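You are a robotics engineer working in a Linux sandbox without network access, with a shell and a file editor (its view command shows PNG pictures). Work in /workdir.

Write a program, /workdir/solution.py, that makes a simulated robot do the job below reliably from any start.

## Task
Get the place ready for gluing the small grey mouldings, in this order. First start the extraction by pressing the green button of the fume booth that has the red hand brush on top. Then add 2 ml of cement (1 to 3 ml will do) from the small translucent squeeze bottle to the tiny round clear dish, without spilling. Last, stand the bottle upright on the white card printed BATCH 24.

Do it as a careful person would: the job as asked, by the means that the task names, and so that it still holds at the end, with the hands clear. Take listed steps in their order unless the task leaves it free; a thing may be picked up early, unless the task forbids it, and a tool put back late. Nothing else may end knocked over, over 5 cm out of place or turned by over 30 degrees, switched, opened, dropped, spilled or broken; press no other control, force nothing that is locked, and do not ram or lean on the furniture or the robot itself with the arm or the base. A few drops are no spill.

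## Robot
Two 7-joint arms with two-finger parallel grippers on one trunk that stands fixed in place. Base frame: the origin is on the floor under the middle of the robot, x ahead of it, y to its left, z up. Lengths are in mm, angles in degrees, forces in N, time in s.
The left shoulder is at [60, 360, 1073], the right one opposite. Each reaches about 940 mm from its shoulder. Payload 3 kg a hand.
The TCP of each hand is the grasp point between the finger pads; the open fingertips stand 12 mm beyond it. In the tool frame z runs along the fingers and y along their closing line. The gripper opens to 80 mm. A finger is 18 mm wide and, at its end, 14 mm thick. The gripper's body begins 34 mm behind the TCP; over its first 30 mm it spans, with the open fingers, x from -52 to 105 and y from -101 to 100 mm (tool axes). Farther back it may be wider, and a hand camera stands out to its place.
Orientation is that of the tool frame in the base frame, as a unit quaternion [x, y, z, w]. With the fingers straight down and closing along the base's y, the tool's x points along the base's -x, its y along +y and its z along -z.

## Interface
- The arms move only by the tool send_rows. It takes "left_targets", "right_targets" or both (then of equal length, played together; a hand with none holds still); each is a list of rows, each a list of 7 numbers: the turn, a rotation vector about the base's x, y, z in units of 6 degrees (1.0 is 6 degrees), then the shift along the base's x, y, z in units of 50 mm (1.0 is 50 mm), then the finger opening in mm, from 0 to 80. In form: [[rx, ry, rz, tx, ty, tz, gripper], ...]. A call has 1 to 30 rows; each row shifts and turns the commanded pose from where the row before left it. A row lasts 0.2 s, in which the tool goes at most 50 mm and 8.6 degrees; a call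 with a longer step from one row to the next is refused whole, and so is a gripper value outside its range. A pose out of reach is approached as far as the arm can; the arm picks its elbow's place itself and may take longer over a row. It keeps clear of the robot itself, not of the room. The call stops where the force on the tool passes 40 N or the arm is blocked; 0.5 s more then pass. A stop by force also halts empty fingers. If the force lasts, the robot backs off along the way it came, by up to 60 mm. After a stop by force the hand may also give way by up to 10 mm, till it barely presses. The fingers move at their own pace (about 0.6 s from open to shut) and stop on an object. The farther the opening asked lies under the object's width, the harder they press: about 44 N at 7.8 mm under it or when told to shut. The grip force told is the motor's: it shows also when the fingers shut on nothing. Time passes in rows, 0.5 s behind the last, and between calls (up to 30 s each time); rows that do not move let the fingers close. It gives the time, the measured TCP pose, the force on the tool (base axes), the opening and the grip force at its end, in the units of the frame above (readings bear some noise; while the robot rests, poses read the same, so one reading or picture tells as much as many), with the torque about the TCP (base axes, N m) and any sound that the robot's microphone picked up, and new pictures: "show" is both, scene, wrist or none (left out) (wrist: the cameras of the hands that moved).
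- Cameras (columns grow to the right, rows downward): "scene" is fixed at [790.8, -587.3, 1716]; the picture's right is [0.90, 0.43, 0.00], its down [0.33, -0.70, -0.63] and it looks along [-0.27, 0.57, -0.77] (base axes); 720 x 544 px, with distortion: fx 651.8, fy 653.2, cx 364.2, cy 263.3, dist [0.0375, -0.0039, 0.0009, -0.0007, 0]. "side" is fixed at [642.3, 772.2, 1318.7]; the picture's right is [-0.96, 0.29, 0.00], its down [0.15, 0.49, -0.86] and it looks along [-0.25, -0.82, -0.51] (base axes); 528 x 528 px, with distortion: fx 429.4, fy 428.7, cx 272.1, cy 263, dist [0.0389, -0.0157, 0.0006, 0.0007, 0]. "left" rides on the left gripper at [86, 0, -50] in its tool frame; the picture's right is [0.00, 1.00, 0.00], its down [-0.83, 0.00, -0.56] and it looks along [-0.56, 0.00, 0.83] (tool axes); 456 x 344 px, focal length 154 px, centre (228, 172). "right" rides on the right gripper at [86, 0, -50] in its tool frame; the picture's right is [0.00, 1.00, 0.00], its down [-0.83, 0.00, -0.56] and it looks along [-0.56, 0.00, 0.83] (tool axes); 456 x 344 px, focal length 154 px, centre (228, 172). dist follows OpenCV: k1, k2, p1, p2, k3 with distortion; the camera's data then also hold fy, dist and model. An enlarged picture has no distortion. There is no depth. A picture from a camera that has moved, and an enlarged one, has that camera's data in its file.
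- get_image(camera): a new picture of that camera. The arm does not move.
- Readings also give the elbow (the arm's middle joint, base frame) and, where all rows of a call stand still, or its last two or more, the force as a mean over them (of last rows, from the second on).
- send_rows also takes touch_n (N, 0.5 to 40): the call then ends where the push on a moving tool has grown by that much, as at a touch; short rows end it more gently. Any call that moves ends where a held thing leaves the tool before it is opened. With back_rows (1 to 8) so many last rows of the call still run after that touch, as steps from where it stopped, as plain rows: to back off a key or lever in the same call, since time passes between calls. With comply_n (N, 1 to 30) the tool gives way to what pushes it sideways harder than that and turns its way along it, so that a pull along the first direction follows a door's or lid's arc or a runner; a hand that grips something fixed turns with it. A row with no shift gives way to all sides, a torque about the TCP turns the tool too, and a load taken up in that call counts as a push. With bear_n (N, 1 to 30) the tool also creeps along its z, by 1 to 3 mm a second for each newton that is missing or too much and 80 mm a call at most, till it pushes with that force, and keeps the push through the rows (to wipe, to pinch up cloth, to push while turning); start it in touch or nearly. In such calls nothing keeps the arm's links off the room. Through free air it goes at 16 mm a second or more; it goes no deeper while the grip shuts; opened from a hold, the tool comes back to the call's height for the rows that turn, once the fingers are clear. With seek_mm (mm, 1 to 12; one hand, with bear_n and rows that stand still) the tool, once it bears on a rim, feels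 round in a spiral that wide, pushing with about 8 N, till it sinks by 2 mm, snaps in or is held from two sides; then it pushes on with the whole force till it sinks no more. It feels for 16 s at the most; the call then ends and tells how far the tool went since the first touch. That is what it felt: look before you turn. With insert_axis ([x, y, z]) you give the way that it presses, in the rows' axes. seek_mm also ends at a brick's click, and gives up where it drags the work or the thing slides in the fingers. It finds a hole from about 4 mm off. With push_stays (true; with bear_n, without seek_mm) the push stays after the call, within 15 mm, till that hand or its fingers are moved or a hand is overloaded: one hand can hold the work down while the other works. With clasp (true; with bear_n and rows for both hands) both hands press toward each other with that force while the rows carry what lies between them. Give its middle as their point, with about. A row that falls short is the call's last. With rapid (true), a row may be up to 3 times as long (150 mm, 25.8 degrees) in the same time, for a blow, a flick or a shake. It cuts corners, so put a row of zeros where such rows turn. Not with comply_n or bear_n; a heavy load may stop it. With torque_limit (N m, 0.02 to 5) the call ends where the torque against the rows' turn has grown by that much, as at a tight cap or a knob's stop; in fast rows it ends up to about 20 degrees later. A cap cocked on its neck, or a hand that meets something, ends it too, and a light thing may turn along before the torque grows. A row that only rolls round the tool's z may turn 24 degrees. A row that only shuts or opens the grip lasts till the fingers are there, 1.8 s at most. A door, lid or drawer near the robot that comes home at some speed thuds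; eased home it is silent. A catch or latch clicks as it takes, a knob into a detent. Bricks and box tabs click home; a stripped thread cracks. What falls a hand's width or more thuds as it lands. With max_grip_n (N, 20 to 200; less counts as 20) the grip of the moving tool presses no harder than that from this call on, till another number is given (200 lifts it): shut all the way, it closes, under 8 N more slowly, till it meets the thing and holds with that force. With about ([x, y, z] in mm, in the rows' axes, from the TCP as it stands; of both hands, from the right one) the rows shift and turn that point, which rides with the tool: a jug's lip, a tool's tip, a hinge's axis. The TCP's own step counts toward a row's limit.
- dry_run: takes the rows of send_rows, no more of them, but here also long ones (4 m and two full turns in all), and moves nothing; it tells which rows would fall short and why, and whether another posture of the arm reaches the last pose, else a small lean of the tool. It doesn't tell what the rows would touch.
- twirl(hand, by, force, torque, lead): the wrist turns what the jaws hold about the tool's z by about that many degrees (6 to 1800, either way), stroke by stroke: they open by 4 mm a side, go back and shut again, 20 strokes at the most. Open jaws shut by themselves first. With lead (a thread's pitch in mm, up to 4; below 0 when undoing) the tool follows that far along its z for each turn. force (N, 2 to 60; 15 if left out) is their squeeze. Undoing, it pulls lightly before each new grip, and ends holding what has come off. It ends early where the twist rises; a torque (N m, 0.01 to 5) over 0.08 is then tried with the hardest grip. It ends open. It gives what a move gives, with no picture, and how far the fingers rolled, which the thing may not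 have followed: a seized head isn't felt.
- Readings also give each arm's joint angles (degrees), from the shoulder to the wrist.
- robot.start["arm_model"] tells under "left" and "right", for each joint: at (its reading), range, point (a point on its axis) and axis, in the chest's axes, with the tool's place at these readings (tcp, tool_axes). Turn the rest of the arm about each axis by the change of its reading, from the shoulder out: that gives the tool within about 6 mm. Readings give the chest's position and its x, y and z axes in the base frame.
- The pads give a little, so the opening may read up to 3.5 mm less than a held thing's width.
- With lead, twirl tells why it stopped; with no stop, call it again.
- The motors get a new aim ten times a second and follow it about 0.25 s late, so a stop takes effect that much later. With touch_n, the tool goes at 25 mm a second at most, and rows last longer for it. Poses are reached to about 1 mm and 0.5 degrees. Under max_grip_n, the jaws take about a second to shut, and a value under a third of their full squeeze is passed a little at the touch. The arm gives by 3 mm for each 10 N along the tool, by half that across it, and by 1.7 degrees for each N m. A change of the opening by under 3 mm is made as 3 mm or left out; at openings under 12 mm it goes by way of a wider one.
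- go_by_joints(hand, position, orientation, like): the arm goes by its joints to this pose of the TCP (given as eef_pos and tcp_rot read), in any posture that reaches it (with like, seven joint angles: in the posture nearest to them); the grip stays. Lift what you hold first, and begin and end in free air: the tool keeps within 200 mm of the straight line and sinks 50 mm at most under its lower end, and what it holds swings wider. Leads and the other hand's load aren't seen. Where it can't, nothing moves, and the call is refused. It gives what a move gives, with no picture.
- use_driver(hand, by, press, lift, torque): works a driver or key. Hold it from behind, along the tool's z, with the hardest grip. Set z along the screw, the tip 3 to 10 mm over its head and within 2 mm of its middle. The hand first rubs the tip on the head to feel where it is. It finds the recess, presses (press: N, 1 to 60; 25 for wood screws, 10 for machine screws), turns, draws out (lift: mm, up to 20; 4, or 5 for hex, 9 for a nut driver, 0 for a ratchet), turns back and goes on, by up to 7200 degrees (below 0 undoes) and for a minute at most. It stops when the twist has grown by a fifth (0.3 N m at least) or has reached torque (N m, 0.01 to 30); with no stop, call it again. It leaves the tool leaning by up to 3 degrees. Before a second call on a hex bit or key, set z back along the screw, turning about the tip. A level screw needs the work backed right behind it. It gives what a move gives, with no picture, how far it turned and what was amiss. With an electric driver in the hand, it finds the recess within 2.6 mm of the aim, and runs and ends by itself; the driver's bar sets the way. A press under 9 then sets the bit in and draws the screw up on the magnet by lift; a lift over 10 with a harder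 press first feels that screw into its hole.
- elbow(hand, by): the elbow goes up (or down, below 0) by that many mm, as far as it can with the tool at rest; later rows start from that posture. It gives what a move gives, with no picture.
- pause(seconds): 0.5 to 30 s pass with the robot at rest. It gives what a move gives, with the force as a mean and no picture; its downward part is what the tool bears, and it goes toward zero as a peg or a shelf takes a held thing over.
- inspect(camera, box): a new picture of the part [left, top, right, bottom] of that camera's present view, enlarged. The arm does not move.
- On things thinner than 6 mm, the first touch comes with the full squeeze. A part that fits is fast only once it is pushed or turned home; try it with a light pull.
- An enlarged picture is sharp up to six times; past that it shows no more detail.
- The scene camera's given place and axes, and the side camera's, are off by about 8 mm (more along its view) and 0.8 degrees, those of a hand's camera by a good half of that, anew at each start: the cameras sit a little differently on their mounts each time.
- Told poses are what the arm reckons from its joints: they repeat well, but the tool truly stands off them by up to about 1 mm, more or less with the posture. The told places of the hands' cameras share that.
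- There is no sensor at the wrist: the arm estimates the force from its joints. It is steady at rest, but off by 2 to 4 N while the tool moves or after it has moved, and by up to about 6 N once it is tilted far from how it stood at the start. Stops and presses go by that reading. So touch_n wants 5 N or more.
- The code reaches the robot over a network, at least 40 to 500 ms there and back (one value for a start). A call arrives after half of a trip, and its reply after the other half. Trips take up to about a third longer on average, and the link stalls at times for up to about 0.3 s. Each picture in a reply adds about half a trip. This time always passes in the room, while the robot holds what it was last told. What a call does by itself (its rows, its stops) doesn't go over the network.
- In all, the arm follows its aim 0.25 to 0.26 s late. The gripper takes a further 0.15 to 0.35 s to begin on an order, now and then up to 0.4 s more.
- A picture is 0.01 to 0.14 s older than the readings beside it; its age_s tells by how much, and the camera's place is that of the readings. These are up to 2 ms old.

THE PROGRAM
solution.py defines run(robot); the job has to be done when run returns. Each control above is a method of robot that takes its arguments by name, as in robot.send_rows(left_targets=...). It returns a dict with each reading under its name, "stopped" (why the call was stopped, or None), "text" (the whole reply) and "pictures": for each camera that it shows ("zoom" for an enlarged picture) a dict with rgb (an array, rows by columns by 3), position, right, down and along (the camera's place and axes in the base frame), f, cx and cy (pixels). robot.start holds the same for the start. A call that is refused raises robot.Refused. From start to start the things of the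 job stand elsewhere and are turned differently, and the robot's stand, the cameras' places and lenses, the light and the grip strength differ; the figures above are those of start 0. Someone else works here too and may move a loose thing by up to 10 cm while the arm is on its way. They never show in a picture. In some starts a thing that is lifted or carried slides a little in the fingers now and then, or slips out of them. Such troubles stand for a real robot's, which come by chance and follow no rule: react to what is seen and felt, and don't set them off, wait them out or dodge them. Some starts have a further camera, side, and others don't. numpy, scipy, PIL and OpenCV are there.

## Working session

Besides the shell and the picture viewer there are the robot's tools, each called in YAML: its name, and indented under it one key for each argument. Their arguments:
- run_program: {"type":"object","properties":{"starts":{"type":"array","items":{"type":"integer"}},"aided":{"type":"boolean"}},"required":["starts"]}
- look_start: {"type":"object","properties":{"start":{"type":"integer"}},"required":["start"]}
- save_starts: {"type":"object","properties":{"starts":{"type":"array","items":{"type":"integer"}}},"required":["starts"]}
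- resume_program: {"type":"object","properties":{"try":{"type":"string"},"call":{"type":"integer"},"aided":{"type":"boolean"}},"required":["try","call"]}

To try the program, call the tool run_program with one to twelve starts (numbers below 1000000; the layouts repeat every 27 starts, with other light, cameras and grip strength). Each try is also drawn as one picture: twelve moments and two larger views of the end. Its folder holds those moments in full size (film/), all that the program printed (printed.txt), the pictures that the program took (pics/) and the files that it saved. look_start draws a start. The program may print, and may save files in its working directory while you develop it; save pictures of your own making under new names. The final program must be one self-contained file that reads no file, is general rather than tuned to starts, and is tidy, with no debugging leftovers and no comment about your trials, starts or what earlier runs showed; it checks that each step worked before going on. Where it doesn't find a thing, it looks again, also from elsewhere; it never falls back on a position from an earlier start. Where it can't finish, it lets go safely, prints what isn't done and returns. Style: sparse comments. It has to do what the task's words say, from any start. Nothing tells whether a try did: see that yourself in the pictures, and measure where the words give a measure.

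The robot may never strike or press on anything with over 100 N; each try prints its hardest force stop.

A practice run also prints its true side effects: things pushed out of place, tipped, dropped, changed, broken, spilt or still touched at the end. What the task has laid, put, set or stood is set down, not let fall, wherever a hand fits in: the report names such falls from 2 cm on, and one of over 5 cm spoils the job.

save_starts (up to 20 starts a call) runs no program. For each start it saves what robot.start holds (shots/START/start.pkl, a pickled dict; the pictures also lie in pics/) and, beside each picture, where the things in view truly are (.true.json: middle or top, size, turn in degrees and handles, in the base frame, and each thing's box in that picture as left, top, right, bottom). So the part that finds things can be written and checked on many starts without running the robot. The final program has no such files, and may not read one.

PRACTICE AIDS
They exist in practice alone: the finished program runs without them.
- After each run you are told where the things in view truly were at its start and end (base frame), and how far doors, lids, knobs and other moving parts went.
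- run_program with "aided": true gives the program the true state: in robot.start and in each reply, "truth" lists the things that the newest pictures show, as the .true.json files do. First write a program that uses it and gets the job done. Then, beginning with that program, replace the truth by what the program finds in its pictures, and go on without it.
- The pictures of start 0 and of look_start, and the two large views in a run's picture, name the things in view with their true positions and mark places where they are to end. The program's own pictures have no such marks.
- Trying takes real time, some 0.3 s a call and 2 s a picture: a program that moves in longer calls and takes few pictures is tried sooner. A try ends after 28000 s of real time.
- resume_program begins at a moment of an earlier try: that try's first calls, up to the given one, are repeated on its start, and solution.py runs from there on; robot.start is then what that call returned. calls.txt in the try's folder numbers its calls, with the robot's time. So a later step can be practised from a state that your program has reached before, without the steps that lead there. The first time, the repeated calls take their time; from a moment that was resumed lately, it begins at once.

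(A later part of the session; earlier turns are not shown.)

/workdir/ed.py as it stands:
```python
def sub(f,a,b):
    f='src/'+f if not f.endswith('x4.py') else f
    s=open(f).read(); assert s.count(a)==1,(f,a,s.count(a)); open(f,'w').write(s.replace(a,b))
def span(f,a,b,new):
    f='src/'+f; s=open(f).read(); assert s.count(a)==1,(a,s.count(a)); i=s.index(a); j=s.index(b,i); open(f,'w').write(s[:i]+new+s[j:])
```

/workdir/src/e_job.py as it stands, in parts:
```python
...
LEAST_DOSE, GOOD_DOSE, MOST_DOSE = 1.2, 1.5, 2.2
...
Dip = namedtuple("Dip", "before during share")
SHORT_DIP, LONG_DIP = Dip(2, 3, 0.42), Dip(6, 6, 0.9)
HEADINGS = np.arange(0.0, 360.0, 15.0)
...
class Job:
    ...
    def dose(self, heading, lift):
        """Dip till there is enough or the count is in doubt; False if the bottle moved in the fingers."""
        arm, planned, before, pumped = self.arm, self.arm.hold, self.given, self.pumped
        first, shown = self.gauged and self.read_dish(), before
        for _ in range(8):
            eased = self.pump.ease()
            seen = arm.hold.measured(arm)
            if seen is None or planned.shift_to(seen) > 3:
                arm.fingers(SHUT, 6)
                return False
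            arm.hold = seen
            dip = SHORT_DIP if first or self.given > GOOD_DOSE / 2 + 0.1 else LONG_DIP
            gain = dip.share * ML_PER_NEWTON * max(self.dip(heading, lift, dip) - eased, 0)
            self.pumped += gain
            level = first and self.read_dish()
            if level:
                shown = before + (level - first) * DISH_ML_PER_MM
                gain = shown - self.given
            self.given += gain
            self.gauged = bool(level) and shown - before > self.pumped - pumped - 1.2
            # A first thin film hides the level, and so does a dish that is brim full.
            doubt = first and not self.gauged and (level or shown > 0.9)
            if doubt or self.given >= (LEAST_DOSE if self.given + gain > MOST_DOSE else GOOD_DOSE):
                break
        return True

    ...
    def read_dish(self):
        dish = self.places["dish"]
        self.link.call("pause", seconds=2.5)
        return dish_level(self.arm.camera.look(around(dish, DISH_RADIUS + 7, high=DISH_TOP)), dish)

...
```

run_program:
  starts: [143,144,145,146]

```text
start 143: the program ran to its end; ended at 148 s after 81 calls; force stops 0; side effects: none; picture: runs/058_start143/film.png
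truly, at the start (base frame, mm): green start button of the left fume booth middle [894.0, -263.0, 898.0], slid to -0.0 (shut 0.0, open 4.0); squeeze bottle of plastic cement middle [609.0, 203.0, 791.0], turned 43.0 degrees; clear cement dish middle [810.0, 221.0, 753.0], turned 3.0 degrees; batch card middle [415.0, 310.0, 751.0], turned 154.0 degrees; cone peg middle [636.0, 154.0, 752.0], turned 150.0 degrees; cone peg middle [656.0, 170.0, 752.0], turned -70.0 degrees; plain-headed moulding middle [700.0, 227.0, 754.0], turned -65.0 degrees; cone peg middle [652.0, 151.0, 752.0], turned 160.0 degrees; cone peg middle [670.0, 171.0, 752.0], turned 10.0 degrees; cone peg middle [644.0, 137.0, 752.0], turned -30.0 degrees; cone peg middle [682.0, 158.0, 752.0], turned -120.0 degrees; cone peg middle [665.0, 145.0, 752.0], turned -10.0 degrees; cone peg middle [636.0, 123.0, 752.0], turned 70.0 degrees; cone peg middle [657.0, 131.0, 752.0], turned 25.0 degrees; cone peg middle [659.0, 113.0, 752.0], turned -140.0 degrees; sheet of paper with paint spots middle [958.0, 355.0, 1060.0], its own corners [[904.0, 406.0, 1060.0], [912.0, 296.0, 1060.0], [1012.0, 303.0, 1060.0], [1004.0, 413.0, 1060.0]], 100% lying open
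truly, at the end (base frame, mm): green start button of the left fume booth middle [894.0, -263.0, 898.0], slid to -0.0 (shut 0.0, open 4.0); squeeze bottle of plastic cement middle [610.0, 203.0, 791.0], turned 38.0 degrees; clear cement dish middle [810.0, 221.0, 753.0], turned 3.0 degrees; batch card middle [415.0, 310.0, 751.0], turned 154.0 degrees; plain-headed moulding middle [700.0, 227.0, 754.0], turned -65.0 degrees; cone peg middle [656.0, 170.0, 752.0], turned -70.0 degrees; cone peg middle [670.0, 171.0, 752.0], turned 10.0 degrees; cone peg middle [636.0, 154.0, 752.0], turned 150.0 degrees; cone peg middle [652.0, 151.0, 752.0], turned 160.0 degrees; cone peg middle [682.0, 158.0, 752.0], turned -120.0 degrees; cone peg middle [665.0, 145.0, 752.0], turned -10.0 degrees; cone peg middle [644.0, 137.0, 752.0], turned -30.0 degrees; cone peg middle [680.0, 142.0, 752.0], turned 110.0 degrees; cone peg middle [657.0, 131.0, 752.0], turned 25.0 degrees; cone peg middle [636.0, 123.0, 752.0], turned 70.0 degrees; cone peg middle [659.0, 113.0, 752.0], turned -140.0 degrees
truly, parts that move: green start button of the left fume booth slides from 0 (shut) to 4 (open) mm: -0 at the start, -0 to 4 on the way, -0 at the end; red stop button of the left fume booth slides from 0 (shut) to 4 (open) mm: -0 at the start, -0 to -0 on the way, -0 at the end; fan speed knob of the left fume booth turns from 0 (shut) to 120 (open) degrees: 0 at the start, 0 to 0 on the way, 0 at the end; thumb key of the lighter slides from 0 (shut) to 5 (open) mm: -0 at the start, -0 to -0 on the way, -0 at the end
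survey| 44 b 0.53 [609.3 201.6] | 49 c 0.76 [415.9 309.3] | 57 d 0.78 [811.3 222.3] | 60 b 0.37 [610.3 203.6] | FILL 24.25| .16.2 ....j-0.1 .85 d 0.71 [810.7 221.3] | 
DOSE h-90 l0 L 4.3| (13.5) .>20.8 L None| (12.6) .>20.7 L 6.3| given 1.66/1.66| ....touch -0.1| .142 b 0.39 [610.8 202.1] | 147 b 0.38 [610.9 203.6] | FILL 23.05| Done: the extraction is on, about 1.6 ml were added, and the bottle stands on the card.

start 144: the program ran to its end; ended at 273 s after 136 calls; force stops 0; side effects: none; picture: runs/058_start144/film.png
truly, at the start (base frame, mm): green start button of the left fume booth middle [794.0, -163.0, 898.0], slid to -0.0 (shut 0.0, open 4.0); squeeze bottle of plastic cement middle [461.0, 362.0, 791.0], turned 138.0 degrees; clear cement dish middle [420.0, 270.0, 753.0], turned -88.0 degrees; batch card middle [310.0, 366.0, 751.0], turned 4.0 degrees; sheet of paper with paint spots middle [858.0, 455.0, 1060.0], its own corners [[804.0, 506.0, 1060.0], [812.0, 396.0, 1060.0], [912.0, 403.0, 1060.0], [904.0, 513.0, 1060.0]], 100% lying open; beige tray of sorted mouldings middle [617.0, -591.0, 759.0], turned -96.0 degrees; plain-headed moulding middle [600.0, 327.0, 754.0], turned -65.0 degrees; cone peg middle [570.0, 272.0, 752.0], turned 10.0 degrees; cone peg middle [556.0, 270.0, 752.0], turned -70.0 degrees; cone peg middle [552.0, 251.0, 752.0], turned 160.0 degrees; cone peg middle [536.0, 254.0, 752.0], turned 150.0 degrees; cone peg middle [565.0, 245.0, 752.0], turned -10.0 degrees; plate moulding middle [744.0, 367.0, 752.0], turned -30.0 degrees; plate moulding middle [745.0, 349.0, 752.0], turned 80.0 degrees; plain-headed moulding middle [750.0, 331.0, 754.0], turned 110.0 degrees; plate moulding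 middle [758.0, 358.0, 752.0], turned -80.0 degrees
truly, at the end (base frame, mm): green start button of the left fume booth middle [794.0, -163.0, 898.0], slid to -0.0 (shut 0.0, open 4.0); squeeze bottle of plastic cement middle [462.0, 362.0, 791.0], turned 137.0 degrees; clear cement dish middle [420.0, 270.0, 753.0], turned -88.0 degrees; batch card middle [310.0, 366.0, 751.0], turned 4.0 degrees; cone peg middle [536.0, 254.0, 752.0], turned 150.0 degrees; cone peg middle [544.0, 237.0, 752.0], turned -30.0 degrees; cone peg middle [536.0, 223.0, 752.0], turned 70.0 degrees; square yellow-rimmed tray middle [626.0, 663.0, 760.0], turned -87.0 degrees; plate moulding middle [758.0, 358.0, 752.0], turned -80.0 degrees; plain-headed moulding middle [750.0, 331.0, 754.0], turned 110.0 degrees; black-headed moulding middle [780.0, 406.0, 754.0], turned -170.0 degrees; crumpled tape scrap middle [707.0, 235.0, 753.0], turned -125.0 degrees; blue dispensing needle middle [698.0, 218.0, 753.0], turned -148.0 degrees; crumpled tape scrap middle [725.0, 226.0, 753.0], turned -40.0 degrees; plate moulding middle [769.0, 269.0, 752.0], turned 10.0 degrees; thumb key of the lighter middle [757.0, 231.0, 756.0], slid to -0.0 (shut 0.0, open 5.0)
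truly, parts that move: green start button of the left fume booth slides from 0 (shut) to 4 (open) mm: -0 at the start, -0 to 3.5 on the way, -0 at the end; red stop button of the left fume booth slides from 0 (shut) to 4 (open) mm: -0 at the start, -0 to -0 on the way, -0 at the end; fan speed knob of the left fume booth turns from 0 (shut) to 120 (open) degrees: 0 at the start, 0 to 0 on the way, 0 at the end; thumb key of the lighter slides from 0 (shut) to 5 (open) mm: -0 at the start, -0 to -0 on the way, -0 at the end
survey| 50 b 0.41 [461.1 362.5] | 54 c 0.70 [309.8 366.8] | 60 d 0.79 [420.5 270.9] | 66 b 0.32 [460.9 361.8] | FILL 23.85| .17.8 .......98 d 0.76 [420.6 269.9] | 
DOSE h-270 l4 L 4.8| (8.1) 19.8 (13.8) .>20.5 L None| (13.2) .>20.7 L 6.6| given 1.53/1.53| .....touch 0.1| .168 b 0.32 [461.2 361.5] | 174 b 0.32 [461.8 361.8] | FILL 23.5| 177 b 0.32 [461.8 361.7] | .17.6 .......208 d 0.73 [420.3 269.2] | 
DOSE h-270 l4 L 5.9| (8.8) 20.6 (11.6) .>20.5 L 6.9| given 1.95/2.49| .....notouch -0.3| .266 b 0.31 [461.7 362.5] | 272 b 0.31 [462.  362.7] | FILL 22.9| Done: the extraction is on, about 1.6 ml were added, and the bottle stands on the card.

start 145: the program ran to its end; ended at 136 s after 90 calls; force stops 0; side effects: none; picture: runs/058_start145/film.png
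truly, at the start (base frame, mm): green start button of the left fume booth middle [894.0, -163.0, 898.0], slid to -0.0 (shut 0.0, open 4.0); squeeze bottle of plastic cement middle [622.0, 393.0, 791.0], turned 19.0 degrees; clear cement dish middle [784.0, 321.0, 753.0], turned 58.0 degrees; batch card middle [528.0, 222.0, 751.0], turned -87.0 degrees; cone peg middle [636.0, 254.0, 752.0], turned 150.0 degrees; cone peg middle [636.0, 223.0, 752.0], turned 70.0 degrees; cone peg middle [644.0, 237.0, 752.0], turned -30.0 degrees; cone peg middle [656.0, 270.0, 752.0], turned -70.0 degrees; cone peg middle [652.0, 251.0, 752.0], turned 160.0 degrees; cone peg middle [657.0, 231.0, 752.0], turned 25.0 degrees; cone peg middle [659.0, 213.0, 752.0], turned -140.0 degrees; cone peg middle [665.0, 245.0, 752.0], turned -10.0 degrees; cone peg middle [670.0, 271.0, 752.0], turned 10.0 degrees; cone peg middle [682.0, 258.0, 752.0], turned -120.0 degrees; cone peg middle [680.0, 242.0, 752.0], turned 110.0 degrees; plain-headed moulding middle [700.0, 327.0, 754.0], turned -65.0 degrees
truly, at the end (base frame, mm): green start button of the left fume booth middle [894.0, -163.0, 898.0], slid to -0.0 (shut 0.0, open 4.0); squeeze bottle of plastic cement middle [623.0, 395.0, 791.0], turned 18.0 degrees; clear cement dish middle [784.0, 321.0, 753.0], turned 58.0 degrees; batch card middle [528.0, 222.0, 751.0], turned -87.0 degrees; cone peg middle [636.0, 254.0, 752.0], turned 150.0 degrees; cone peg middle [656.0, 270.0, 752.0], turned -70.0 degrees; cone peg middle [652.0, 251.0, 752.0], turned 160.0 degrees; cone peg middle [644.0, 237.0, 752.0], turned -30.0 degrees; cone peg middle [670.0, 271.0, 752.0], turned 10.0 degrees; cone peg middle [636.0, 223.0, 752.0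], turned 70.0 degrees; cone peg middle [665.0, 245.0, 752.0], turned -10.0 degrees; cone peg middle [682.0, 258.0, 752.0], turned -120.0 degrees; cone peg middle [657.0, 231.0, 752.0], turned 25.0 degrees; cone peg middle [659.0, 213.0, 752.0], turned -140.0 degrees; plain-headed moulding middle [700.0, 327.0, 754.0], turned -65.0 degrees; cone peg middle [680.0, 242.0, 752.0], turned 110.0 degrees
truly, parts that move: green start button of the left fume booth slides from 0 (shut) to 4 (open) mm: -0 at the start, -0 to 3.8 on the way, -0 at the end; red stop button of the left fume booth slides from 0 (shut) to 4 (open) mm: -0 at the start, -0 to -0 on the way, -0 at the end; fan speed knob of the left fume booth turns from 0 (shut) to 120 (open) degrees: 0 at the start, 0 to 0 on the way, 0 at the end; thumb key of the lighter slides from 0 (shut) to 5 (open) mm: -0 at the start, -0 to -0 on the way, -0 at the end
survey| 38 b 0.53 [620.3 392.2] | 42 c 0.70 [527.1 221.2] | 49 d 0.70 [784.5 321.1] d9| 52 b 0.41 [623.2 393.6] | FILL 24.55| .20.6 .......70 d 0.66 [784.3 320.3] | 
DOSE h75 l0 L 5.3| (13.8) .>19.7 L None| (14.3) .>19.9 L None| (13.7) .>19.7 L None| given 1.89/1.89| .....notouch 0.2| .131 b 0.41 [624.3 395.2] | 136 b 0.39 [624.2 395.1] | FILL 23.7| Done: the extraction is on, about 1.5 ml were added, and the bottle stands on the card.

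start 146: the program ran to its end; ended at 138 s after 83 calls; force stops 0; side effects: none; picture: runs/058_start146/film.png
truly, at the start (base frame, mm): green start button of the left fume booth middle [794.0, -163.0, 898.0], slid to -0.0 (shut 0.0, open 4.0); squeeze bottle of plastic cement middle [548.0, 447.0, 791.0], turned 179.0 degrees; clear cement dish middle [561.0, 377.0, 753.0], turned -178.0 degrees; batch card middle [331.0, 387.0, 751.0], turned 129.0 degrees; red stop button of the left fume booth middle [794.0, -169.0, 985.0], slid to -0.0 (shut 0.0, open 4.0); sheet of paper with paint spots middle [858.0, 455.0, 1060.0], its own corners [[804.0, 506.0, 1060.0], [812.0, 396.0, 1060.0], [912.0, 403.0, 1060.0], [904.0, 513.0, 1060.0]], 100% lying open; plain-headed moulding middle [600.0, 327.0, 754.0], turned -65.0 degrees; black-headed moulding middle [604.0, -5.0, 754.0], turned 80.0 degrees; black-headed moulding middle [592.0, 13.0, 754.0], turned -130.0 degrees; black-headed moulding middle [627.0, 2.0, 754.0], turned -80.0 degrees; black-headed moulding middle [578.0, 29.0, 754.0], turned 170.0 degrees; fan speed knob of the left fume booth middle [791.0, -169.0, 820.0], turned to 0.0 degrees (shut 0.0, open 120.0); black-headed moulding middle [638.0, 13.0, 754.0], turned -60.0 degrees; black-headed moulding middle [564.0, 38.0, 754.0], turned 110.0 degrees; cone peg middle [556.0, 270.0, 752.0], turned -70.0 degrees; black-headed moulding middle [656.0, 18.0, 754.0], turned 30.0 degrees
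truly, at the end (base frame, mm): green start button of the left fume booth middle [794.0, -163.0, 898.0], slid to -0.0 (shut 0.0, open 4.0); squeeze bottle of plastic cement middle [547.0, 447.0, 791.0], turned 179.0 degrees; clear cement dish middle [561.0, 377.0, 753.0], turned -178.0 degrees; batch card middle [331.0, 387.0, 751.0], turned 129.0 degrees; cone peg middle [556.0, 270.0, 752.0], turned -70.0 degrees; plain-headed moulding middle [600.0, 327.0, 754.0], turned -65.0 degrees; cone peg middle [536.0, 254.0, 752.0], turned 150.0 degrees; small moulding middle [611.0, 401.0, 752.0], turned -90.0 degrees; cone peg middle [570.0, 272.0, 752.0], turned 10.0 degrees; cone peg middle [552.0, 251.0, 752.0], turned 160.0 degrees; cone peg middle [544.0, 237.0, 752.0], turned -30.0 degrees; cone peg middle [582.0, 258.0, 752.0], turned -120.0 degrees; cone peg middle [565.0, 245.0, 752.0], turned -10.0 degrees; cone peg middle [536.0, 223.0, 752.0], turned 70.0 degrees; cone peg middle [557.0, 231.0, 752.0], turned 25.0 degrees; cone peg middle [580.0, 242.0, 752.0], turned 110.0 degrees
truly, parts that move: green start button of the left fume booth slides from 0 (shut) to 4 (open) mm: -0 at the start, -0 to 3.8 on the way, -0 at the end; red stop button of the left fume booth slides from 0 (shut) to 4 (open) mm: -0 at the start, -0 to -0 on the way, -0 at the end; fan speed knob of the left fume booth turns from 0 (shut) to 120 (open) degrees: 0 at the start, 0 to 0 on the way, 0 at the end; thumb key of the lighter slides from 0 (shut) to 5 (open) mm: -0 at the start, -0 to -0 on the way, -0 at the end
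survey| 42 b 0.43 [549.4 444.5] | 46 c 0.71 [332.1 384.6] | 51 d 0.67 [561.4 375.7] | 57 b 0.33 [545.8 446.4] | FILL 24.15| .17.3 ......77 d 0.65 [560.5 375.9] | 
DOSE h105 l0 L 4.4| (14.6) 21.2 (12.0) .>19.9 L 5.7| (10.8) .>20.9 L 7.1| given 1.94/1.94| ....touch -0.3| .133 b 0.32 [544.9 446.9] | 138 b 0.31 [545.  446.6] | FILL 22.85| Done: the extraction is on, about 1.8 ml were added, and the bottle stands on the card.
```

```bash
cd /workdir && python - <<'E'
from ed import *
sub('e_job.py','Dip(2, 3, 0.42), Dip(6, 6, 0.9)','Dip(2, 3, 0.4), Dip(4, 4, 0.62)')
sub('e_job.py','self.given > GOOD_DOSE / 2 + 0.1','self.given > LEAST_DOSE')
sub('e_job.py','''        first, shown = self.gauged and self.read_dish(), before
        for _ in range(8):''','''        first, shown = self.gauged and self.read_dish(), before
        for _ in range(10):''')
E
python build.py dev.py x4.py; ls runs/028_start110 | tail -22; grep -l "tipped\|lying" runs/*/printed.txt | head
```

```text
30_survey.pkl
31_survey.pkl
32_bottle.pkl
33_bottle.pkl
34_bottle.pkl
35_survey.pkl
36_survey.pkl
37_bottle.pkl
38_bottle.pkl
39_bottle.pkl
40_survey.pkl
41_survey.pkl
42_survey.pkl
43_bottle.pkl
44_bottle.pkl
45_bottle.pkl
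calls.txt
film
film.png
pics
printed.txt
solution.py
```

run_program:
  starts: [147,148,149,150,151,152,153,154]

```text
start 147: the program ran to its end; ended at 173 s after 113 calls; force stops 0; side effects: none; picture: runs/059_start147/film.png
truly, at the start (base frame, mm): green start button of the left fume booth middle [894.0, -213.0, 898.0], slid to -0.0 (shut 0.0, open 4.0); squeeze bottle of plastic cement middle [593.0, 116.0, 791.0], turned 45.0 degrees; clear cement dish middle [677.0, 122.0, 753.0], turned -152.0 degrees; batch card middle [468.0, 440.0, 751.0], turned 100.0 degrees; plain-headed moulding middle [700.0, 277.0, 754.0], turned -65.0 degrees; cone peg middle [670.0, 221.0, 752.0], turned 10.0 degrees; cone peg middle [636.0, 204.0, 752.0], turned 150.0 degrees; cone peg middle [652.0, 201.0, 752.0], turned 160.0 degrees; cone peg middle [682.0, 208.0, 752.0], turned -120.0 degrees; cone peg middle [665.0, 195.0, 752.0], turned -10.0 degrees; cone peg middle [644.0, 187.0, 752.0], turned -30.0 degrees; cone peg middle [680.0, 192.0, 752.0], turned 110.0 degrees; cone peg middle [657.0, 181.0, 752.0], turned 25.0 degrees; cone peg middle [636.0, 173.0, 752.0], turned 70.0 degrees; cone peg middle [659.0, 163.0, 752.0], turned -140.0 degrees; cone peg middle [732.0, 127.0, 752.0], turned 50.0 degrees
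truly, at the end (base frame, mm): green start button of the left fume booth middle [894.0, -213.0, 898.0], slid to -0.0 (shut 0.0, open 4.0); squeeze bottle of plastic cement middle [471.0, 441.0, 794.0], turned -113.0 degrees; clear cement dish middle [677.0, 122.0, 753.0], turned -152.0 degrees; batch card middle [468.0, 440.0, 751.0], turned 100.0 degrees
truly, parts that move: green start button of the left fume booth slides from 0 (shut) to 4 (open) mm: -0 at the start, -0 to 3.6 on the way, -0 at the end; red stop button of the left fume booth slides from 0 (shut) to 4 (open) mm: -0 at the start, -0 to -0 on the way, -0 at the end; fan speed knob of the left fume booth turns from 0 (shut) to 120 (open) degrees: 0 at the start, 0 to 0 on the way, 0 at the end
survey| 41 b 0.56 [593.5 117.1] | 46 c 0.73 [468.9 440.3] | 52 d 0.81 [677.9 122.6] | 57 b 0.33 [592.4 116.7] | FILL 24.25| .17.6 .........86 d 0.84 [677.1 121.3] | 
DOSE h-315 l0 L 4.3| (11.6) .>20.3 L None| (11.8) .>20.6 L 5.8| (11.4) .>20.5 L 6.6| (11.6) .>20.9 L 7.7| given 2.11/1.72| .h3.0 p69 [-36.2  -0.6  13.5]|j+1.4 ......152 c 0.56 [468.9 439.8] | ..touch 0.2| .164 b 0.36 [472.1 441.3] | 169 b 0.36 [472.1 441. ] | FILL 23.8| byfill 0.57| Done: the extraction is on, about 2.1 ml were added, and the bottle stands on the card.

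start 148: the program ran to its end; ended at 210 s after 110 calls; force stops 0; side effects: none; picture: runs/059_start148/film.png
truly, at the start (base frame, mm): green start button of the left fume booth middle [844.0, -263.0, 898.0], slid to -0.0 (shut 0.0, open 4.0); squeeze bottle of plastic cement middle [596.0, 289.0, 791.0], turned -151.0 degrees; clear cement dish middle [507.0, 90.0, 753.0], turned -92.0 degrees; batch card middle [387.0, 335.0, 751.0], turned 67.0 degrees; red stop button of the left fume booth middle [844.0, -269.0, 985.0], slid to -0.0 (shut 0.0, open 4.0); sheet of paper with paint spots middle [908.0, 355.0, 1060.0], its own corners [[854.0, 406.0, 1060.0], [862.0, 296.0, 1060.0], [962.0, 303.0, 1060.0], [954.0, 413.0, 1060.0]], 100% lying open; big blue parts bin middle [639.0, -357.0, 790.0], turned -95.0 degrees; fan speed knob of the left fume booth middle [841.0, -269.0, 820.0], turned to 0.0 degrees (shut 0.0, open 120.0); black-headed moulding middle [654.0, -105.0, 754.0], turned 80.0 degrees; black-headed moulding middle [642.0, -87.0, 754.0], turned -130.0 degrees; black-headed moulding middle [677.0, -98.0, 754.0], turned -80.0 degrees; plain-headed moulding middle [650.0, 227.0, 754.0], turned -65.0 degrees; black-headed moulding middle [628.0, -71.0, 754.0], turned 170.0 degrees; black-headed moulding middle [688.0, -87.0, 754.0], turned -60.0 degrees; black-headed moulding middle [613.0, -62.0, 754.0], turned 110.0 degrees; black-headed moulding middle [599.0, -55.0, 754.0], turned -160.0 degrees
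truly, at the end (base frame, mm): green start button of the left fume booth middle [844.0, -263.0, 898.0], slid to -0.0 (shut 0.0, open 4.0); squeeze bottle of plastic cement middle [389.0, 335.0, 794.0], turned -18.0 degrees; clear cement dish middle [507.0, 90.0, 753.0], turned -92.0 degrees; batch card middle [387.0, 335.0, 751.0], turned 67.0 degrees
truly, parts that move: green start button of the left fume booth slides from 0 (shut) to 4 (open) mm: -0 at the start, -0 to 3.6 on the way, -0 at the end; red stop button of the left fume booth slides from 0 (shut) to 4 (open) mm: -0 at the start, -0 to -0 on the way, -0 at the end; fan speed knob of the left fume booth turns from 0 (shut) to 120 (open) degrees: 0 at the start, 0 to 0 on the way, 0 at the end
survey| 51 b 0.55 [596.9 288.3] | 55 c 0.73 [388.3 334.9] | 62 d 0.75 [508.  90.] | 68 b 0.36 [595.4 287.9] | FILL 24.25| .19.4 ......96 d 0.73 [506.6  90.2] | 
DOSE h180 l0 L 5.0| (12.8) .>18.9 L 5.1| (13.5) .>18.9 L None| (13.1) .>18.7 L 6.5| (13.7) .>18.3 L 6.8| (12.9) .>19.2 L 7.3| (12.8) .>18.7 L 8.3| given 2.05/1.63| .....186 c 0.59 [387.4 335. ] | ..touch -0.0| .201 b 0.38 [389.7 334.4] | 206 b 0.39 [389.7 334.4] | FILL 22.75| byfill 1.90| Done: the extraction is on, about 2.0 ml were added, and the bottle stands on the card.

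start 149: the program ran to its end; ended at 208 s after 121 calls; force stops 0; side effects: none; picture: runs/059_start149/film.png
truly, at the start (base frame, mm): green start button of the left fume booth middle [844.0, -163.0, 898.0], slid to -0.0 (shut 0.0, open 4.0); squeeze bottle of plastic cement middle [585.0, 164.0, 791.0], turned 124.0 degrees; clear cement dish middle [649.0, 461.0, 753.0], turned 143.0 degrees; batch card middle [388.0, 247.0, 751.0], turned 77.0 degrees; red stop button of the left fume booth middle [844.0, -169.0, 985.0], slid to -0.0 (shut 0.0, open 4.0); big blue parts bin middle [639.0, -257.0, 790.0], turned -95.0 degrees; fan speed knob of the left fume booth middle [841.0, -169.0, 820.0], turned to 0.0 degrees (shut 0.0, open 120.0); black-headed moulding middle [654.0, -5.0, 754.0], turned 80.0 degrees; cone peg middle [586.0, 254.0, 752.0], turned 150.0 degrees; cone peg middle [594.0, 237.0, 752.0], turned -30.0 degrees; cone peg middle [586.0, 223.0, 752.0], turned 70.0 degrees; cone peg middle [606.0, 270.0, 752.0], turned -70.0 degrees; cone peg middle [602.0, 251.0, 752.0], turned 160.0 degrees; cone peg middle [607.0, 231.0, 752.0], turned 25.0 degrees; cone peg middle [615.0, 245.0, 752.0], turned -10.0 degrees; cone peg middle [609.0, 213.0, 752.0], turned -140.0 degrees
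truly, at the end (base frame, mm): green start button of the left fume booth middle [844.0, -163.0, 898.0], slid to -0.0 (shut 0.0, open 4.0); squeeze bottle of plastic cement middle [388.0, 245.0, 794.0], turned 80.0 degrees; clear cement dish middle [649.0, 461.0, 753.0], turned 143.0 degrees; batch card middle [388.0, 247.0, 751.0], turned 77.0 degrees
truly, parts that move: green start button of the left fume booth slides from 0 (shut) to 4 (open) mm: -0 at the start, -0 to 3.6 on the way, -0 at the end; red stop button of the left fume booth slides from 0 (shut) to 4 (open) mm: -0 at the start, -0 to -0 on the way, -0 at the end; fan speed knob of the left fume booth turns from 0 (shut) to 120 (open) degrees: 0 at the start, 0 to 0 on the way, 0 at the end
survey| 44 b 0.60 [584.5 164.1] | 48 c 0.77 [387.5 246.9] | 54 d 0.53 [648.5 462. ] | 60 b 0.37 [585.4 163.5] | FILL 24.4| .21.1 .......90 d 0.28 [649.9 461.7] | 
DOSE h-330 l0 L None| (16.6) 17.5 (17.3) 17.4 (13.0) .>20.8 (13.6) .>20.5 (13.3) .>20.6 given 1.64/1.64| .....notouch 0.2| .157 b 0.38 [586.6 162. ] | 162 b 0.39 [586.7 162.2] | FILL 23.4| 164 b 0.40 [586.6 162.1] | .20.2 .......185 c 0.62 [387.7 245.3] | ..touch 0.9| .198 b 0.35 [387.5 243.9] | 203 b 0.35 [387.6 244. ] | FILL 23.2| byfill 1.52| Done: the extraction is on, about 1.5 ml were added, and the bottle stands on the card.

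start 150: the program ran to its end; ended at 174 s after 120 calls; force stops 0; side effects: none; picture: runs/059_start150/film.png
truly, at the start (base frame, mm): green start button of the left fume booth middle [844.0, -263.0, 898.0], slid to -0.0 (shut 0.0, open 4.0); squeeze bottle of plastic cement middle [520.0, 344.0, 791.0], turned 100.0 degrees; clear cement dish middle [732.0, 264.0, 753.0], turned 100.0 degrees; batch card middle [391.0, 217.0, 751.0], turned -21.0 degrees; plain-headed moulding middle [650.0, 227.0, 754.0], turned -65.0 degrees; beige tray of sorted mouldings middle [667.0, -691.0, 759.0], turned -96.0 degrees; plate moulding middle [794.0, 267.0, 752.0], turned -30.0 degrees; plate moulding middle [795.0, 249.0, 752.0], turned 80.0 degrees; crumpled tape scrap middle [757.0, 135.0, 753.0], turned -125.0 degrees; blue dispensing needle middle [748.0, 118.0, 753.0], turned -148.0 degrees; plain-headed moulding middle [800.0, 231.0, 754.0], turned 110.0 degrees; square yellow-rimmed tray middle [676.0, 563.0, 760.0], turned -87.0 degrees; plate moulding middle [808.0, 258.0, 752.0], turned -80.0 degrees; plain-headed moulding middle [811.0, 301.0, 754.0], turned 30.0 degrees; black-headed moulding middle [636.0, -8.0, 754.0], turned 60.0 degrees; black-headed moulding middle [618.0, -17.0, 754.0], turned 110.0 degrees
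truly, at the end (base frame, mm): green start button of the left fume booth middle [844.0, -263.0, 898.0], slid to -0.0 (shut 0.0, open 4.0); squeeze bottle of plastic cement middle [391.0, 214.0, 794.0], turned 111.0 degrees; clear cement dish middle [732.0, 264.0, 753.0], turned 100.0 degrees; batch card middle [391.0, 217.0, 751.0], turned -21.0 degrees
truly, parts that move: green start button of the left fume booth slides from 0 (shut) to 4 (open) mm: -0 at the start, -0 to 4 on the way, -0 at the end; red stop button of the left fume booth slides from 0 (shut) to 4 (open) mm: -0 at the start, -0 to -0 on the way, -0 at the end; fan speed knob of the left fume booth turns from 0 (shut) to 120 (open) degrees: 0 at the start, 0 to 0 on the way, 0 at the end; thumb key of the lighter slides from 0 (shut) to 5 (open) mm: -0 at the start, -0 to -0 on the way, -0 at the end
survey| 38 b 0.34 [521.8 343.1] | 42 c 0.67 [391.7 216.5] | 49 d 0.71 [732.  262.4] | 52 b 0.41 [519.8 342.7] | FILL 24.35| .19.6 .........73 d 0.67 [732.  263.6] | 
DOSE h90 l4 L 4.8| (8.2) 19.3 (13.4) .>18.9 L None| (10.9) .>19.9 L 6.6| (10.4) 19.6 (13.2) .>19.4 L 7.1| (13.3) .>19.5 L 7.1| (13.1) .>19.5 L 7.8| given 1.86/1.60| ........154 c 0.59 [390.8 216.7] | ..notouch -0.5| .165 b 0.38 [391.1 213.1] | 170 b 0.39 [391.1 213.2] | FILL 23.5| byfill 1.08| Done: the extraction is on, about 1.9 ml were added, and the bottle stands on the card.

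start 151: the program ran to its end; ended at 155 s after 106 calls; force stops 0; side effects: none; picture: runs/059_start151/film.png
truly, at the start (base frame, mm): green start button of the left fume booth middle [844.0, -213.0, 898.0], slid to -0.0 (shut 0.0, open 4.0); squeeze bottle of plastic cement middle [603.0, 337.0, 791.0], turned 172.0 degrees; clear cement dish middle [761.0, 370.0, 753.0], turned 127.0 degrees; batch card middle [447.0, 321.0, 751.0], turned -57.0 degrees; plain-headed moulding middle [650.0, 277.0, 754.0], turned -65.0 degrees; cone peg middle [606.0, 220.0, 752.0], turned -70.0 degrees; cone peg middle [586.0, 204.0, 752.0], turned 150.0 degrees; cone peg middle [620.0, 222.0, 752.0], turned 10.0 degrees; cone peg middle [602.0, 201.0, 752.0], turned 160.0 degrees; cone peg middle [632.0, 208.0, 752.0], turned -120.0 degrees; cone peg middle [594.0, 188.0, 752.0], turned -30.0 degrees; cone peg middle [615.0, 195.0, 752.0], turned -10.0 degrees; cone peg middle [586.0, 173.0, 752.0], turned 70.0 degrees; cone peg middle [607.0, 181.0, 752.0], turned 25.0 degrees; cone peg middle [630.0, 192.0, 752.0], turned 110.0 degrees; cone peg middle [609.0, 163.0, 752.0], turned -140.0 degrees
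truly, at the end (base frame, mm): green start button of the left fume booth middle [844.0, -213.0, 898.0], slid to -0.0 (shut 0.0, open 4.0); squeeze bottle of plastic cement middle [449.0, 322.0, 794.0], turned -142.0 degrees; clear cement dish middle [761.0, 370.0, 753.0], turned 127.0 degrees; batch card middle [447.0, 321.0, 751.0], turned -57.0 degrees
truly, parts that move: green start button of the left fume booth slides from 0 (shut) to 4 (open) mm: -0 at the start, -0 to 3.7 on the way, -0 at the end; red stop button of the left fume booth slides from 0 (shut) to 4 (open) mm: -0 at the start, -0 to -0 on the way, -0 at the end; fan speed knob of the left fume booth turns from 0 (shut) to 120 (open) degrees: 0 at the start, 0 to 0 on the way, 0 at the end; thumb key of the lighter slides from 0 (shut) to 5 (open) mm: -0 at the start, -0 to -0 on the way, -0 at the end
survey| 40 b 0.47 [602.5 337.5] | 44 c 0.72 [447.  321.2] | 52 d 0.65 [760.8 370.7] | 57 b 0.30 [603.  337.3] | FILL 24.4| .17.9 ..h18.7 p66 [-51.7   0.8  20.9]|ASIDE| touch 4.6| h3.8 p67 [-55.2  -0.2  20.2]|76 b 0.35 [671.4 310.1] | 78 b 0.32 [671.2 310.4] | .18.1 h2.7 p69 [-37.3  -0.3  13.1]|j+1.1 ..92 d 0.58 [761.2 369.5] | 
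DOSE h75 l0 L 3.9| (10.9) .>17.8 L None| (11.9) .>19.0 L 6.0| given 1.30/0.67| j+0.6 ......134 c 0.57 [448.2 321.3] | ..touch 0.0| .146 b 0.34 [448.3 322.3] | 151 b 0.35 [448.4 322.4] | FILL 23.65| byfill 0.95| Done: the extraction is on, about 1.3 ml were added, and the bottle stands on the card.

start 152: the program ran to its end; ended at 174 s after 103 calls; force stops 0; side effects: none; picture: runs/059_start152/film.png
truly, at the start (base frame, mm): green start button of the left fume booth middle [844.0, -213.0, 898.0], slid to -0.0 (shut 0.0, open 4.0); squeeze bottle of plastic cement middle [521.0, 411.0, 791.0], turned 35.0 degrees; clear cement dish middle [543.0, 294.0, 753.0], turned -48.0 degrees; batch card middle [513.0, 189.0, 751.0], turned 80.0 degrees; cone peg middle [586.0, 204.0, 752.0], turned 150.0 degrees; beige tray of sorted mouldings middle [667.0, -641.0, 759.0], turned -96.0 degrees; cone peg middle [606.0, 220.0, 752.0], turned -70.0 degrees; cone peg middle [594.0, 187.0, 752.0], turned -30.0 degrees; cone peg middle [602.0, 201.0, 752.0], turned 160.0 degrees; cone peg middle [586.0, 173.0, 752.0], turned 70.0 degrees; cone peg middle [620.0, 221.0, 752.0], turned 10.0 degrees; cone peg middle [607.0, 181.0, 752.0], turned 25.0 degrees; cone peg middle [615.0, 195.0, 752.0], turned -10.0 degrees; cone peg middle [609.0, 163.0, 752.0], turned -140.0 degrees; cone peg middle [632.0, 208.0, 752.0], turned -120.0 degrees; cone peg middle [630.0, 192.0, 752.0], turned 110.0 degrees
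truly, at the end (base frame, mm): green start button of the left fume booth middle [844.0, -213.0, 898.0], slid to -0.0 (shut 0.0, open 4.0); squeeze bottle of plastic cement middle [512.0, 190.0, 794.0], turned 65.0 degrees; clear cement dish middle [543.0, 294.0, 753.0], turned -48.0 degrees; batch card middle [513.0, 189.0, 751.0], turned 80.0 degrees
truly, parts that move: green start button of the left fume booth slides from 0 (shut) to 4 (open) mm: -0 at the start, -0 to 3.9 on the way, -0 at the end; red stop button of the left fume booth slides from 0 (shut) to 4 (open) mm: -0 at the start, -0 to -0 on the way, -0 at the end; fan speed knob of the left fume booth turns from 0 (shut) to 120 (open) degrees: 0 at the start, 0 to 0 on the way, 0 at the end
survey| 42 b 0.45 [519.8 409.4] | 46 c 0.70 [512.3 189.1] | 52 d 0.75 [542.2 293.9] | 58 b 0.37 [520.3 411.3] | FILL 24.7| .19.0 .......82 d 0.78 [542.4 294.9] | 
DOSE h60 l0 L 5.0| (7.6) 19.4 (9.8) 19.2 (12.9) .>19.6 L None| (13.0) .>19.5 L 6.6| (12.6) .>20.0 L 7.3| (12.8) .>19.5 L 7.7| given 1.67/1.31| ....150 c 0.54 [512. 190.] | ..touch 0.1| .164 b 0.35 [511.8 190.7] | 169 b 0.35 [511.4 190.6] | FILL 23.6| byfill 1.40| Done: the extraction is on, about 1.7 ml were added, and the bottle stands on the card.

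start 153: the program ran to its end; ended at 244 s after 142 calls; force stops 0; side effects: none; picture: runs/059_start153/film.png
truly, at the start (base frame, mm): green start button of the left fume booth middle [844.0, -263.0, 898.0], slid to -0.0 (shut 0.0, open 4.0); squeeze bottle of plastic cement middle [555.0, 85.0, 791.0], turned 77.0 degrees; clear cement dish middle [589.0, 212.0, 753.0], turned 72.0 degrees; batch card middle [321.0, 189.0, 751.0], turned 64.0 degrees; sheet of paper with paint spots middle [908.0, 355.0, 1060.0], its own corners [[854.0, 406.0, 1060.0], [862.0, 296.0, 1060.0], [962.0, 303.0, 1060.0], [954.0, 413.0, 1060.0]], 100% lying open; cone peg middle [620.0, 171.0, 752.0], turned 10.0 degrees; cone peg middle [606.0, 170.0, 752.0], turned -70.0 degrees; cone peg middle [632.0, 158.0, 752.0], turned -120.0 degrees; plain-headed moulding middle [650.0, 227.0, 754.0], turned -65.0 degrees; cone peg middle [602.0, 151.0, 752.0], turned 160.0 degrees; cone peg middle [586.0, 154.0, 752.0], turned 150.0 degrees; cone peg middle [615.0, 145.0, 752.0], turned -10.0 degrees; cone peg middle [630.0, 142.0, 752.0], turned 110.0 degrees; cone peg middle [594.0, 137.0, 752.0], turned -30.0 degrees; cone peg middle [607.0, 131.0, 752.0], turned 25.0 degrees; beige tray of sorted mouldings middle [667.0, -691.0, 759.0], turned -96.0 degrees
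truly, at the end (base frame, mm): green start button of the left fume booth middle [844.0, -263.0, 898.0], slid to -0.0 (shut 0.0, open 4.0); squeeze bottle of plastic cement middle [320.0, 189.0, 794.0], turned 9.0 degrees; clear cement dish middle [589.0, 212.0, 753.0], turned 72.0 degrees; batch card middle [321.0, 189.0, 751.0], turned 64.0 degrees
truly, parts that move: green start button of the left fume booth slides from 0 (shut) to 4 (open) mm: -0 at the start, -0 to 3.5 on the way, -0 at the end; red stop button of the left fume booth slides from 0 (shut) to 4 (open) mm: -0 at the start, -0 to -0 on the way, -0 at the end; fan speed knob of the left fume booth turns from 0 (shut) to 120 (open) degrees: 0 at the start, 0 to 0 on the way, 0 at the end
survey| 50 b 0.38 [554.6  84.9] | 56 c 0.78 [320.3 188.7] | 62 d 0.65 [588.  212.8] | 68 b 0.36 [555.4  85.3] | FILL 23.95| .19.2 h18.5 p66 [-50.6  -0.3  21.8]|ASIDE| touch 2.8| h2.5 p66 [-52.8  -0.4  22.9]|86 b 0.42 [555.2  85.4] | 88 b 0.37 [555.7  85.2] | .18.6 ...j+0.2 ...114 d 0.37 [589.  212.2] | 
DOSE h-120 l0 L None| (9.5) 18.2 (12.6) .>18.7 (13.0) .>18.5 (12.3) .>18.3 (12.7) .>18.7 given 1.60/1.60| ........notouch 0.0| .190 b 0.35 [555.1  84.7] | 195 b 0.37 [555.1  84.4] | FILL 23.1| 197 b 0.38 [555.4  84. ] | .18.6 .......220 c 0.59 [319.9 189.2] | ..touch 0.5| .235 b 0.34 [320.4 189.1] | 240 b 0.32 [320.4 189. ] | FILL 23.4| byfill 0.70| Done: the extraction is on, about 1.3 ml were added, and the bottle stands on the card.

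start 154: the program ran to its end; ended at 221 s after 122 calls; force stops 0; side effects: none; picture: runs/059_start154/film.png
truly, at the start (base frame, mm): green start button of the left fume booth middle [894.0, -213.0, 898.0], slid to -0.0 (shut 0.0, open 4.0); squeeze bottle of plastic cement middle [615.0, 403.0, 791.0], turned 35.0 degrees; clear cement dish middle [784.0, 274.0, 753.0], turned -176.0 degrees; batch card middle [458.0, 172.0, 751.0], turned -73.0 degrees; cone peg middle [636.0, 204.0, 752.0], turned 150.0 degrees; cone peg middle [656.0, 220.0, 752.0], turned -70.0 degrees; cone peg middle [652.0, 201.0, 752.0], turned 160.0 degrees; cone peg middle [644.0, 187.0, 752.0], turned -30.0 degrees; cone peg middle [670.0, 221.0, 752.0], turned 10.0 degrees; cone peg middle [636.0, 173.0, 752.0], turned 70.0 degrees; cone peg middle [665.0, 195.0, 752.0], turned -10.0 degrees; plain-headed moulding middle [700.0, 277.0, 754.0], turned -65.0 degrees; cone peg middle [682.0, 208.0, 752.0], turned -120.0 degrees; cone peg middle [657.0, 181.0, 752.0], turned 25.0 degrees; cone peg middle [659.0, 163.0, 752.0], turned -140.0 degrees; cone peg middle [680.0, 192.0, 752.0], turned 110.0 degrees
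truly, at the end (base frame, mm): green start button of the left fume booth middle [894.0, -213.0, 898.0], slid to -0.0 (shut 0.0, open 4.0); squeeze bottle of plastic cement middle [458.0, 172.0, 794.0], turned 139.0 degrees; clear cement dish middle [784.0, 274.0, 753.0], turned -176.0 degrees; batch card middle [458.0, 172.0, 751.0], turned -73.0 degrees
truly, parts that move: green start button of the left fume booth slides from 0 (shut) to 4 (open) mm: -0 at the start, -0 to 3.7 on the way, -0 at the end; red stop button of the left fume booth slides from 0 (shut) to 4 (open) mm: -0 at the start, -0 to -0 on the way, -0 at the end; fan speed knob of the left fume booth turns from 0 (shut) to 120 (open) degrees: 0 at the start, 0 to 0 on the way, 0 at the end; thumb key of the lighter slides from 0 (shut) to 5 (open) mm: -0 at the start, -0 to -0 on the way, -0 at the end
survey| 47 b 0.59 [616.  402.2] | 52 c 0.78 [459.6 171.4] | 60 d 0.72 [784.1 273.2] | 63 b 0.25 [614.4 401.4] | FILL 24.65| .18.2 j+0.0 .......90 d 0.73 [783.9 273.6] | 
DOSE h75 l4 L 4.6| (9.1) 17.2 (12.5) .>17.4 L 4.4| (12.5) .>18.0 L None| (12.2) .>17.9 L None| (12.5) .>17.4 L 5.8| (12.5) .>17.7 L None| (12.0) .>17.5 L None| (12.5) .>17.6 L 7.6| given 1.86/1.77| ......196 c 0.69 [457.9 171.4] | ..touch 0.1| .211 b 0.43 [458.7 171. ] | 216 b 0.39 [458.8 171.3] | FILL 22.7| byfill 2.48| Done: the extraction is on, about 1.9 ml were added, and the bottle stands on the card.
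```

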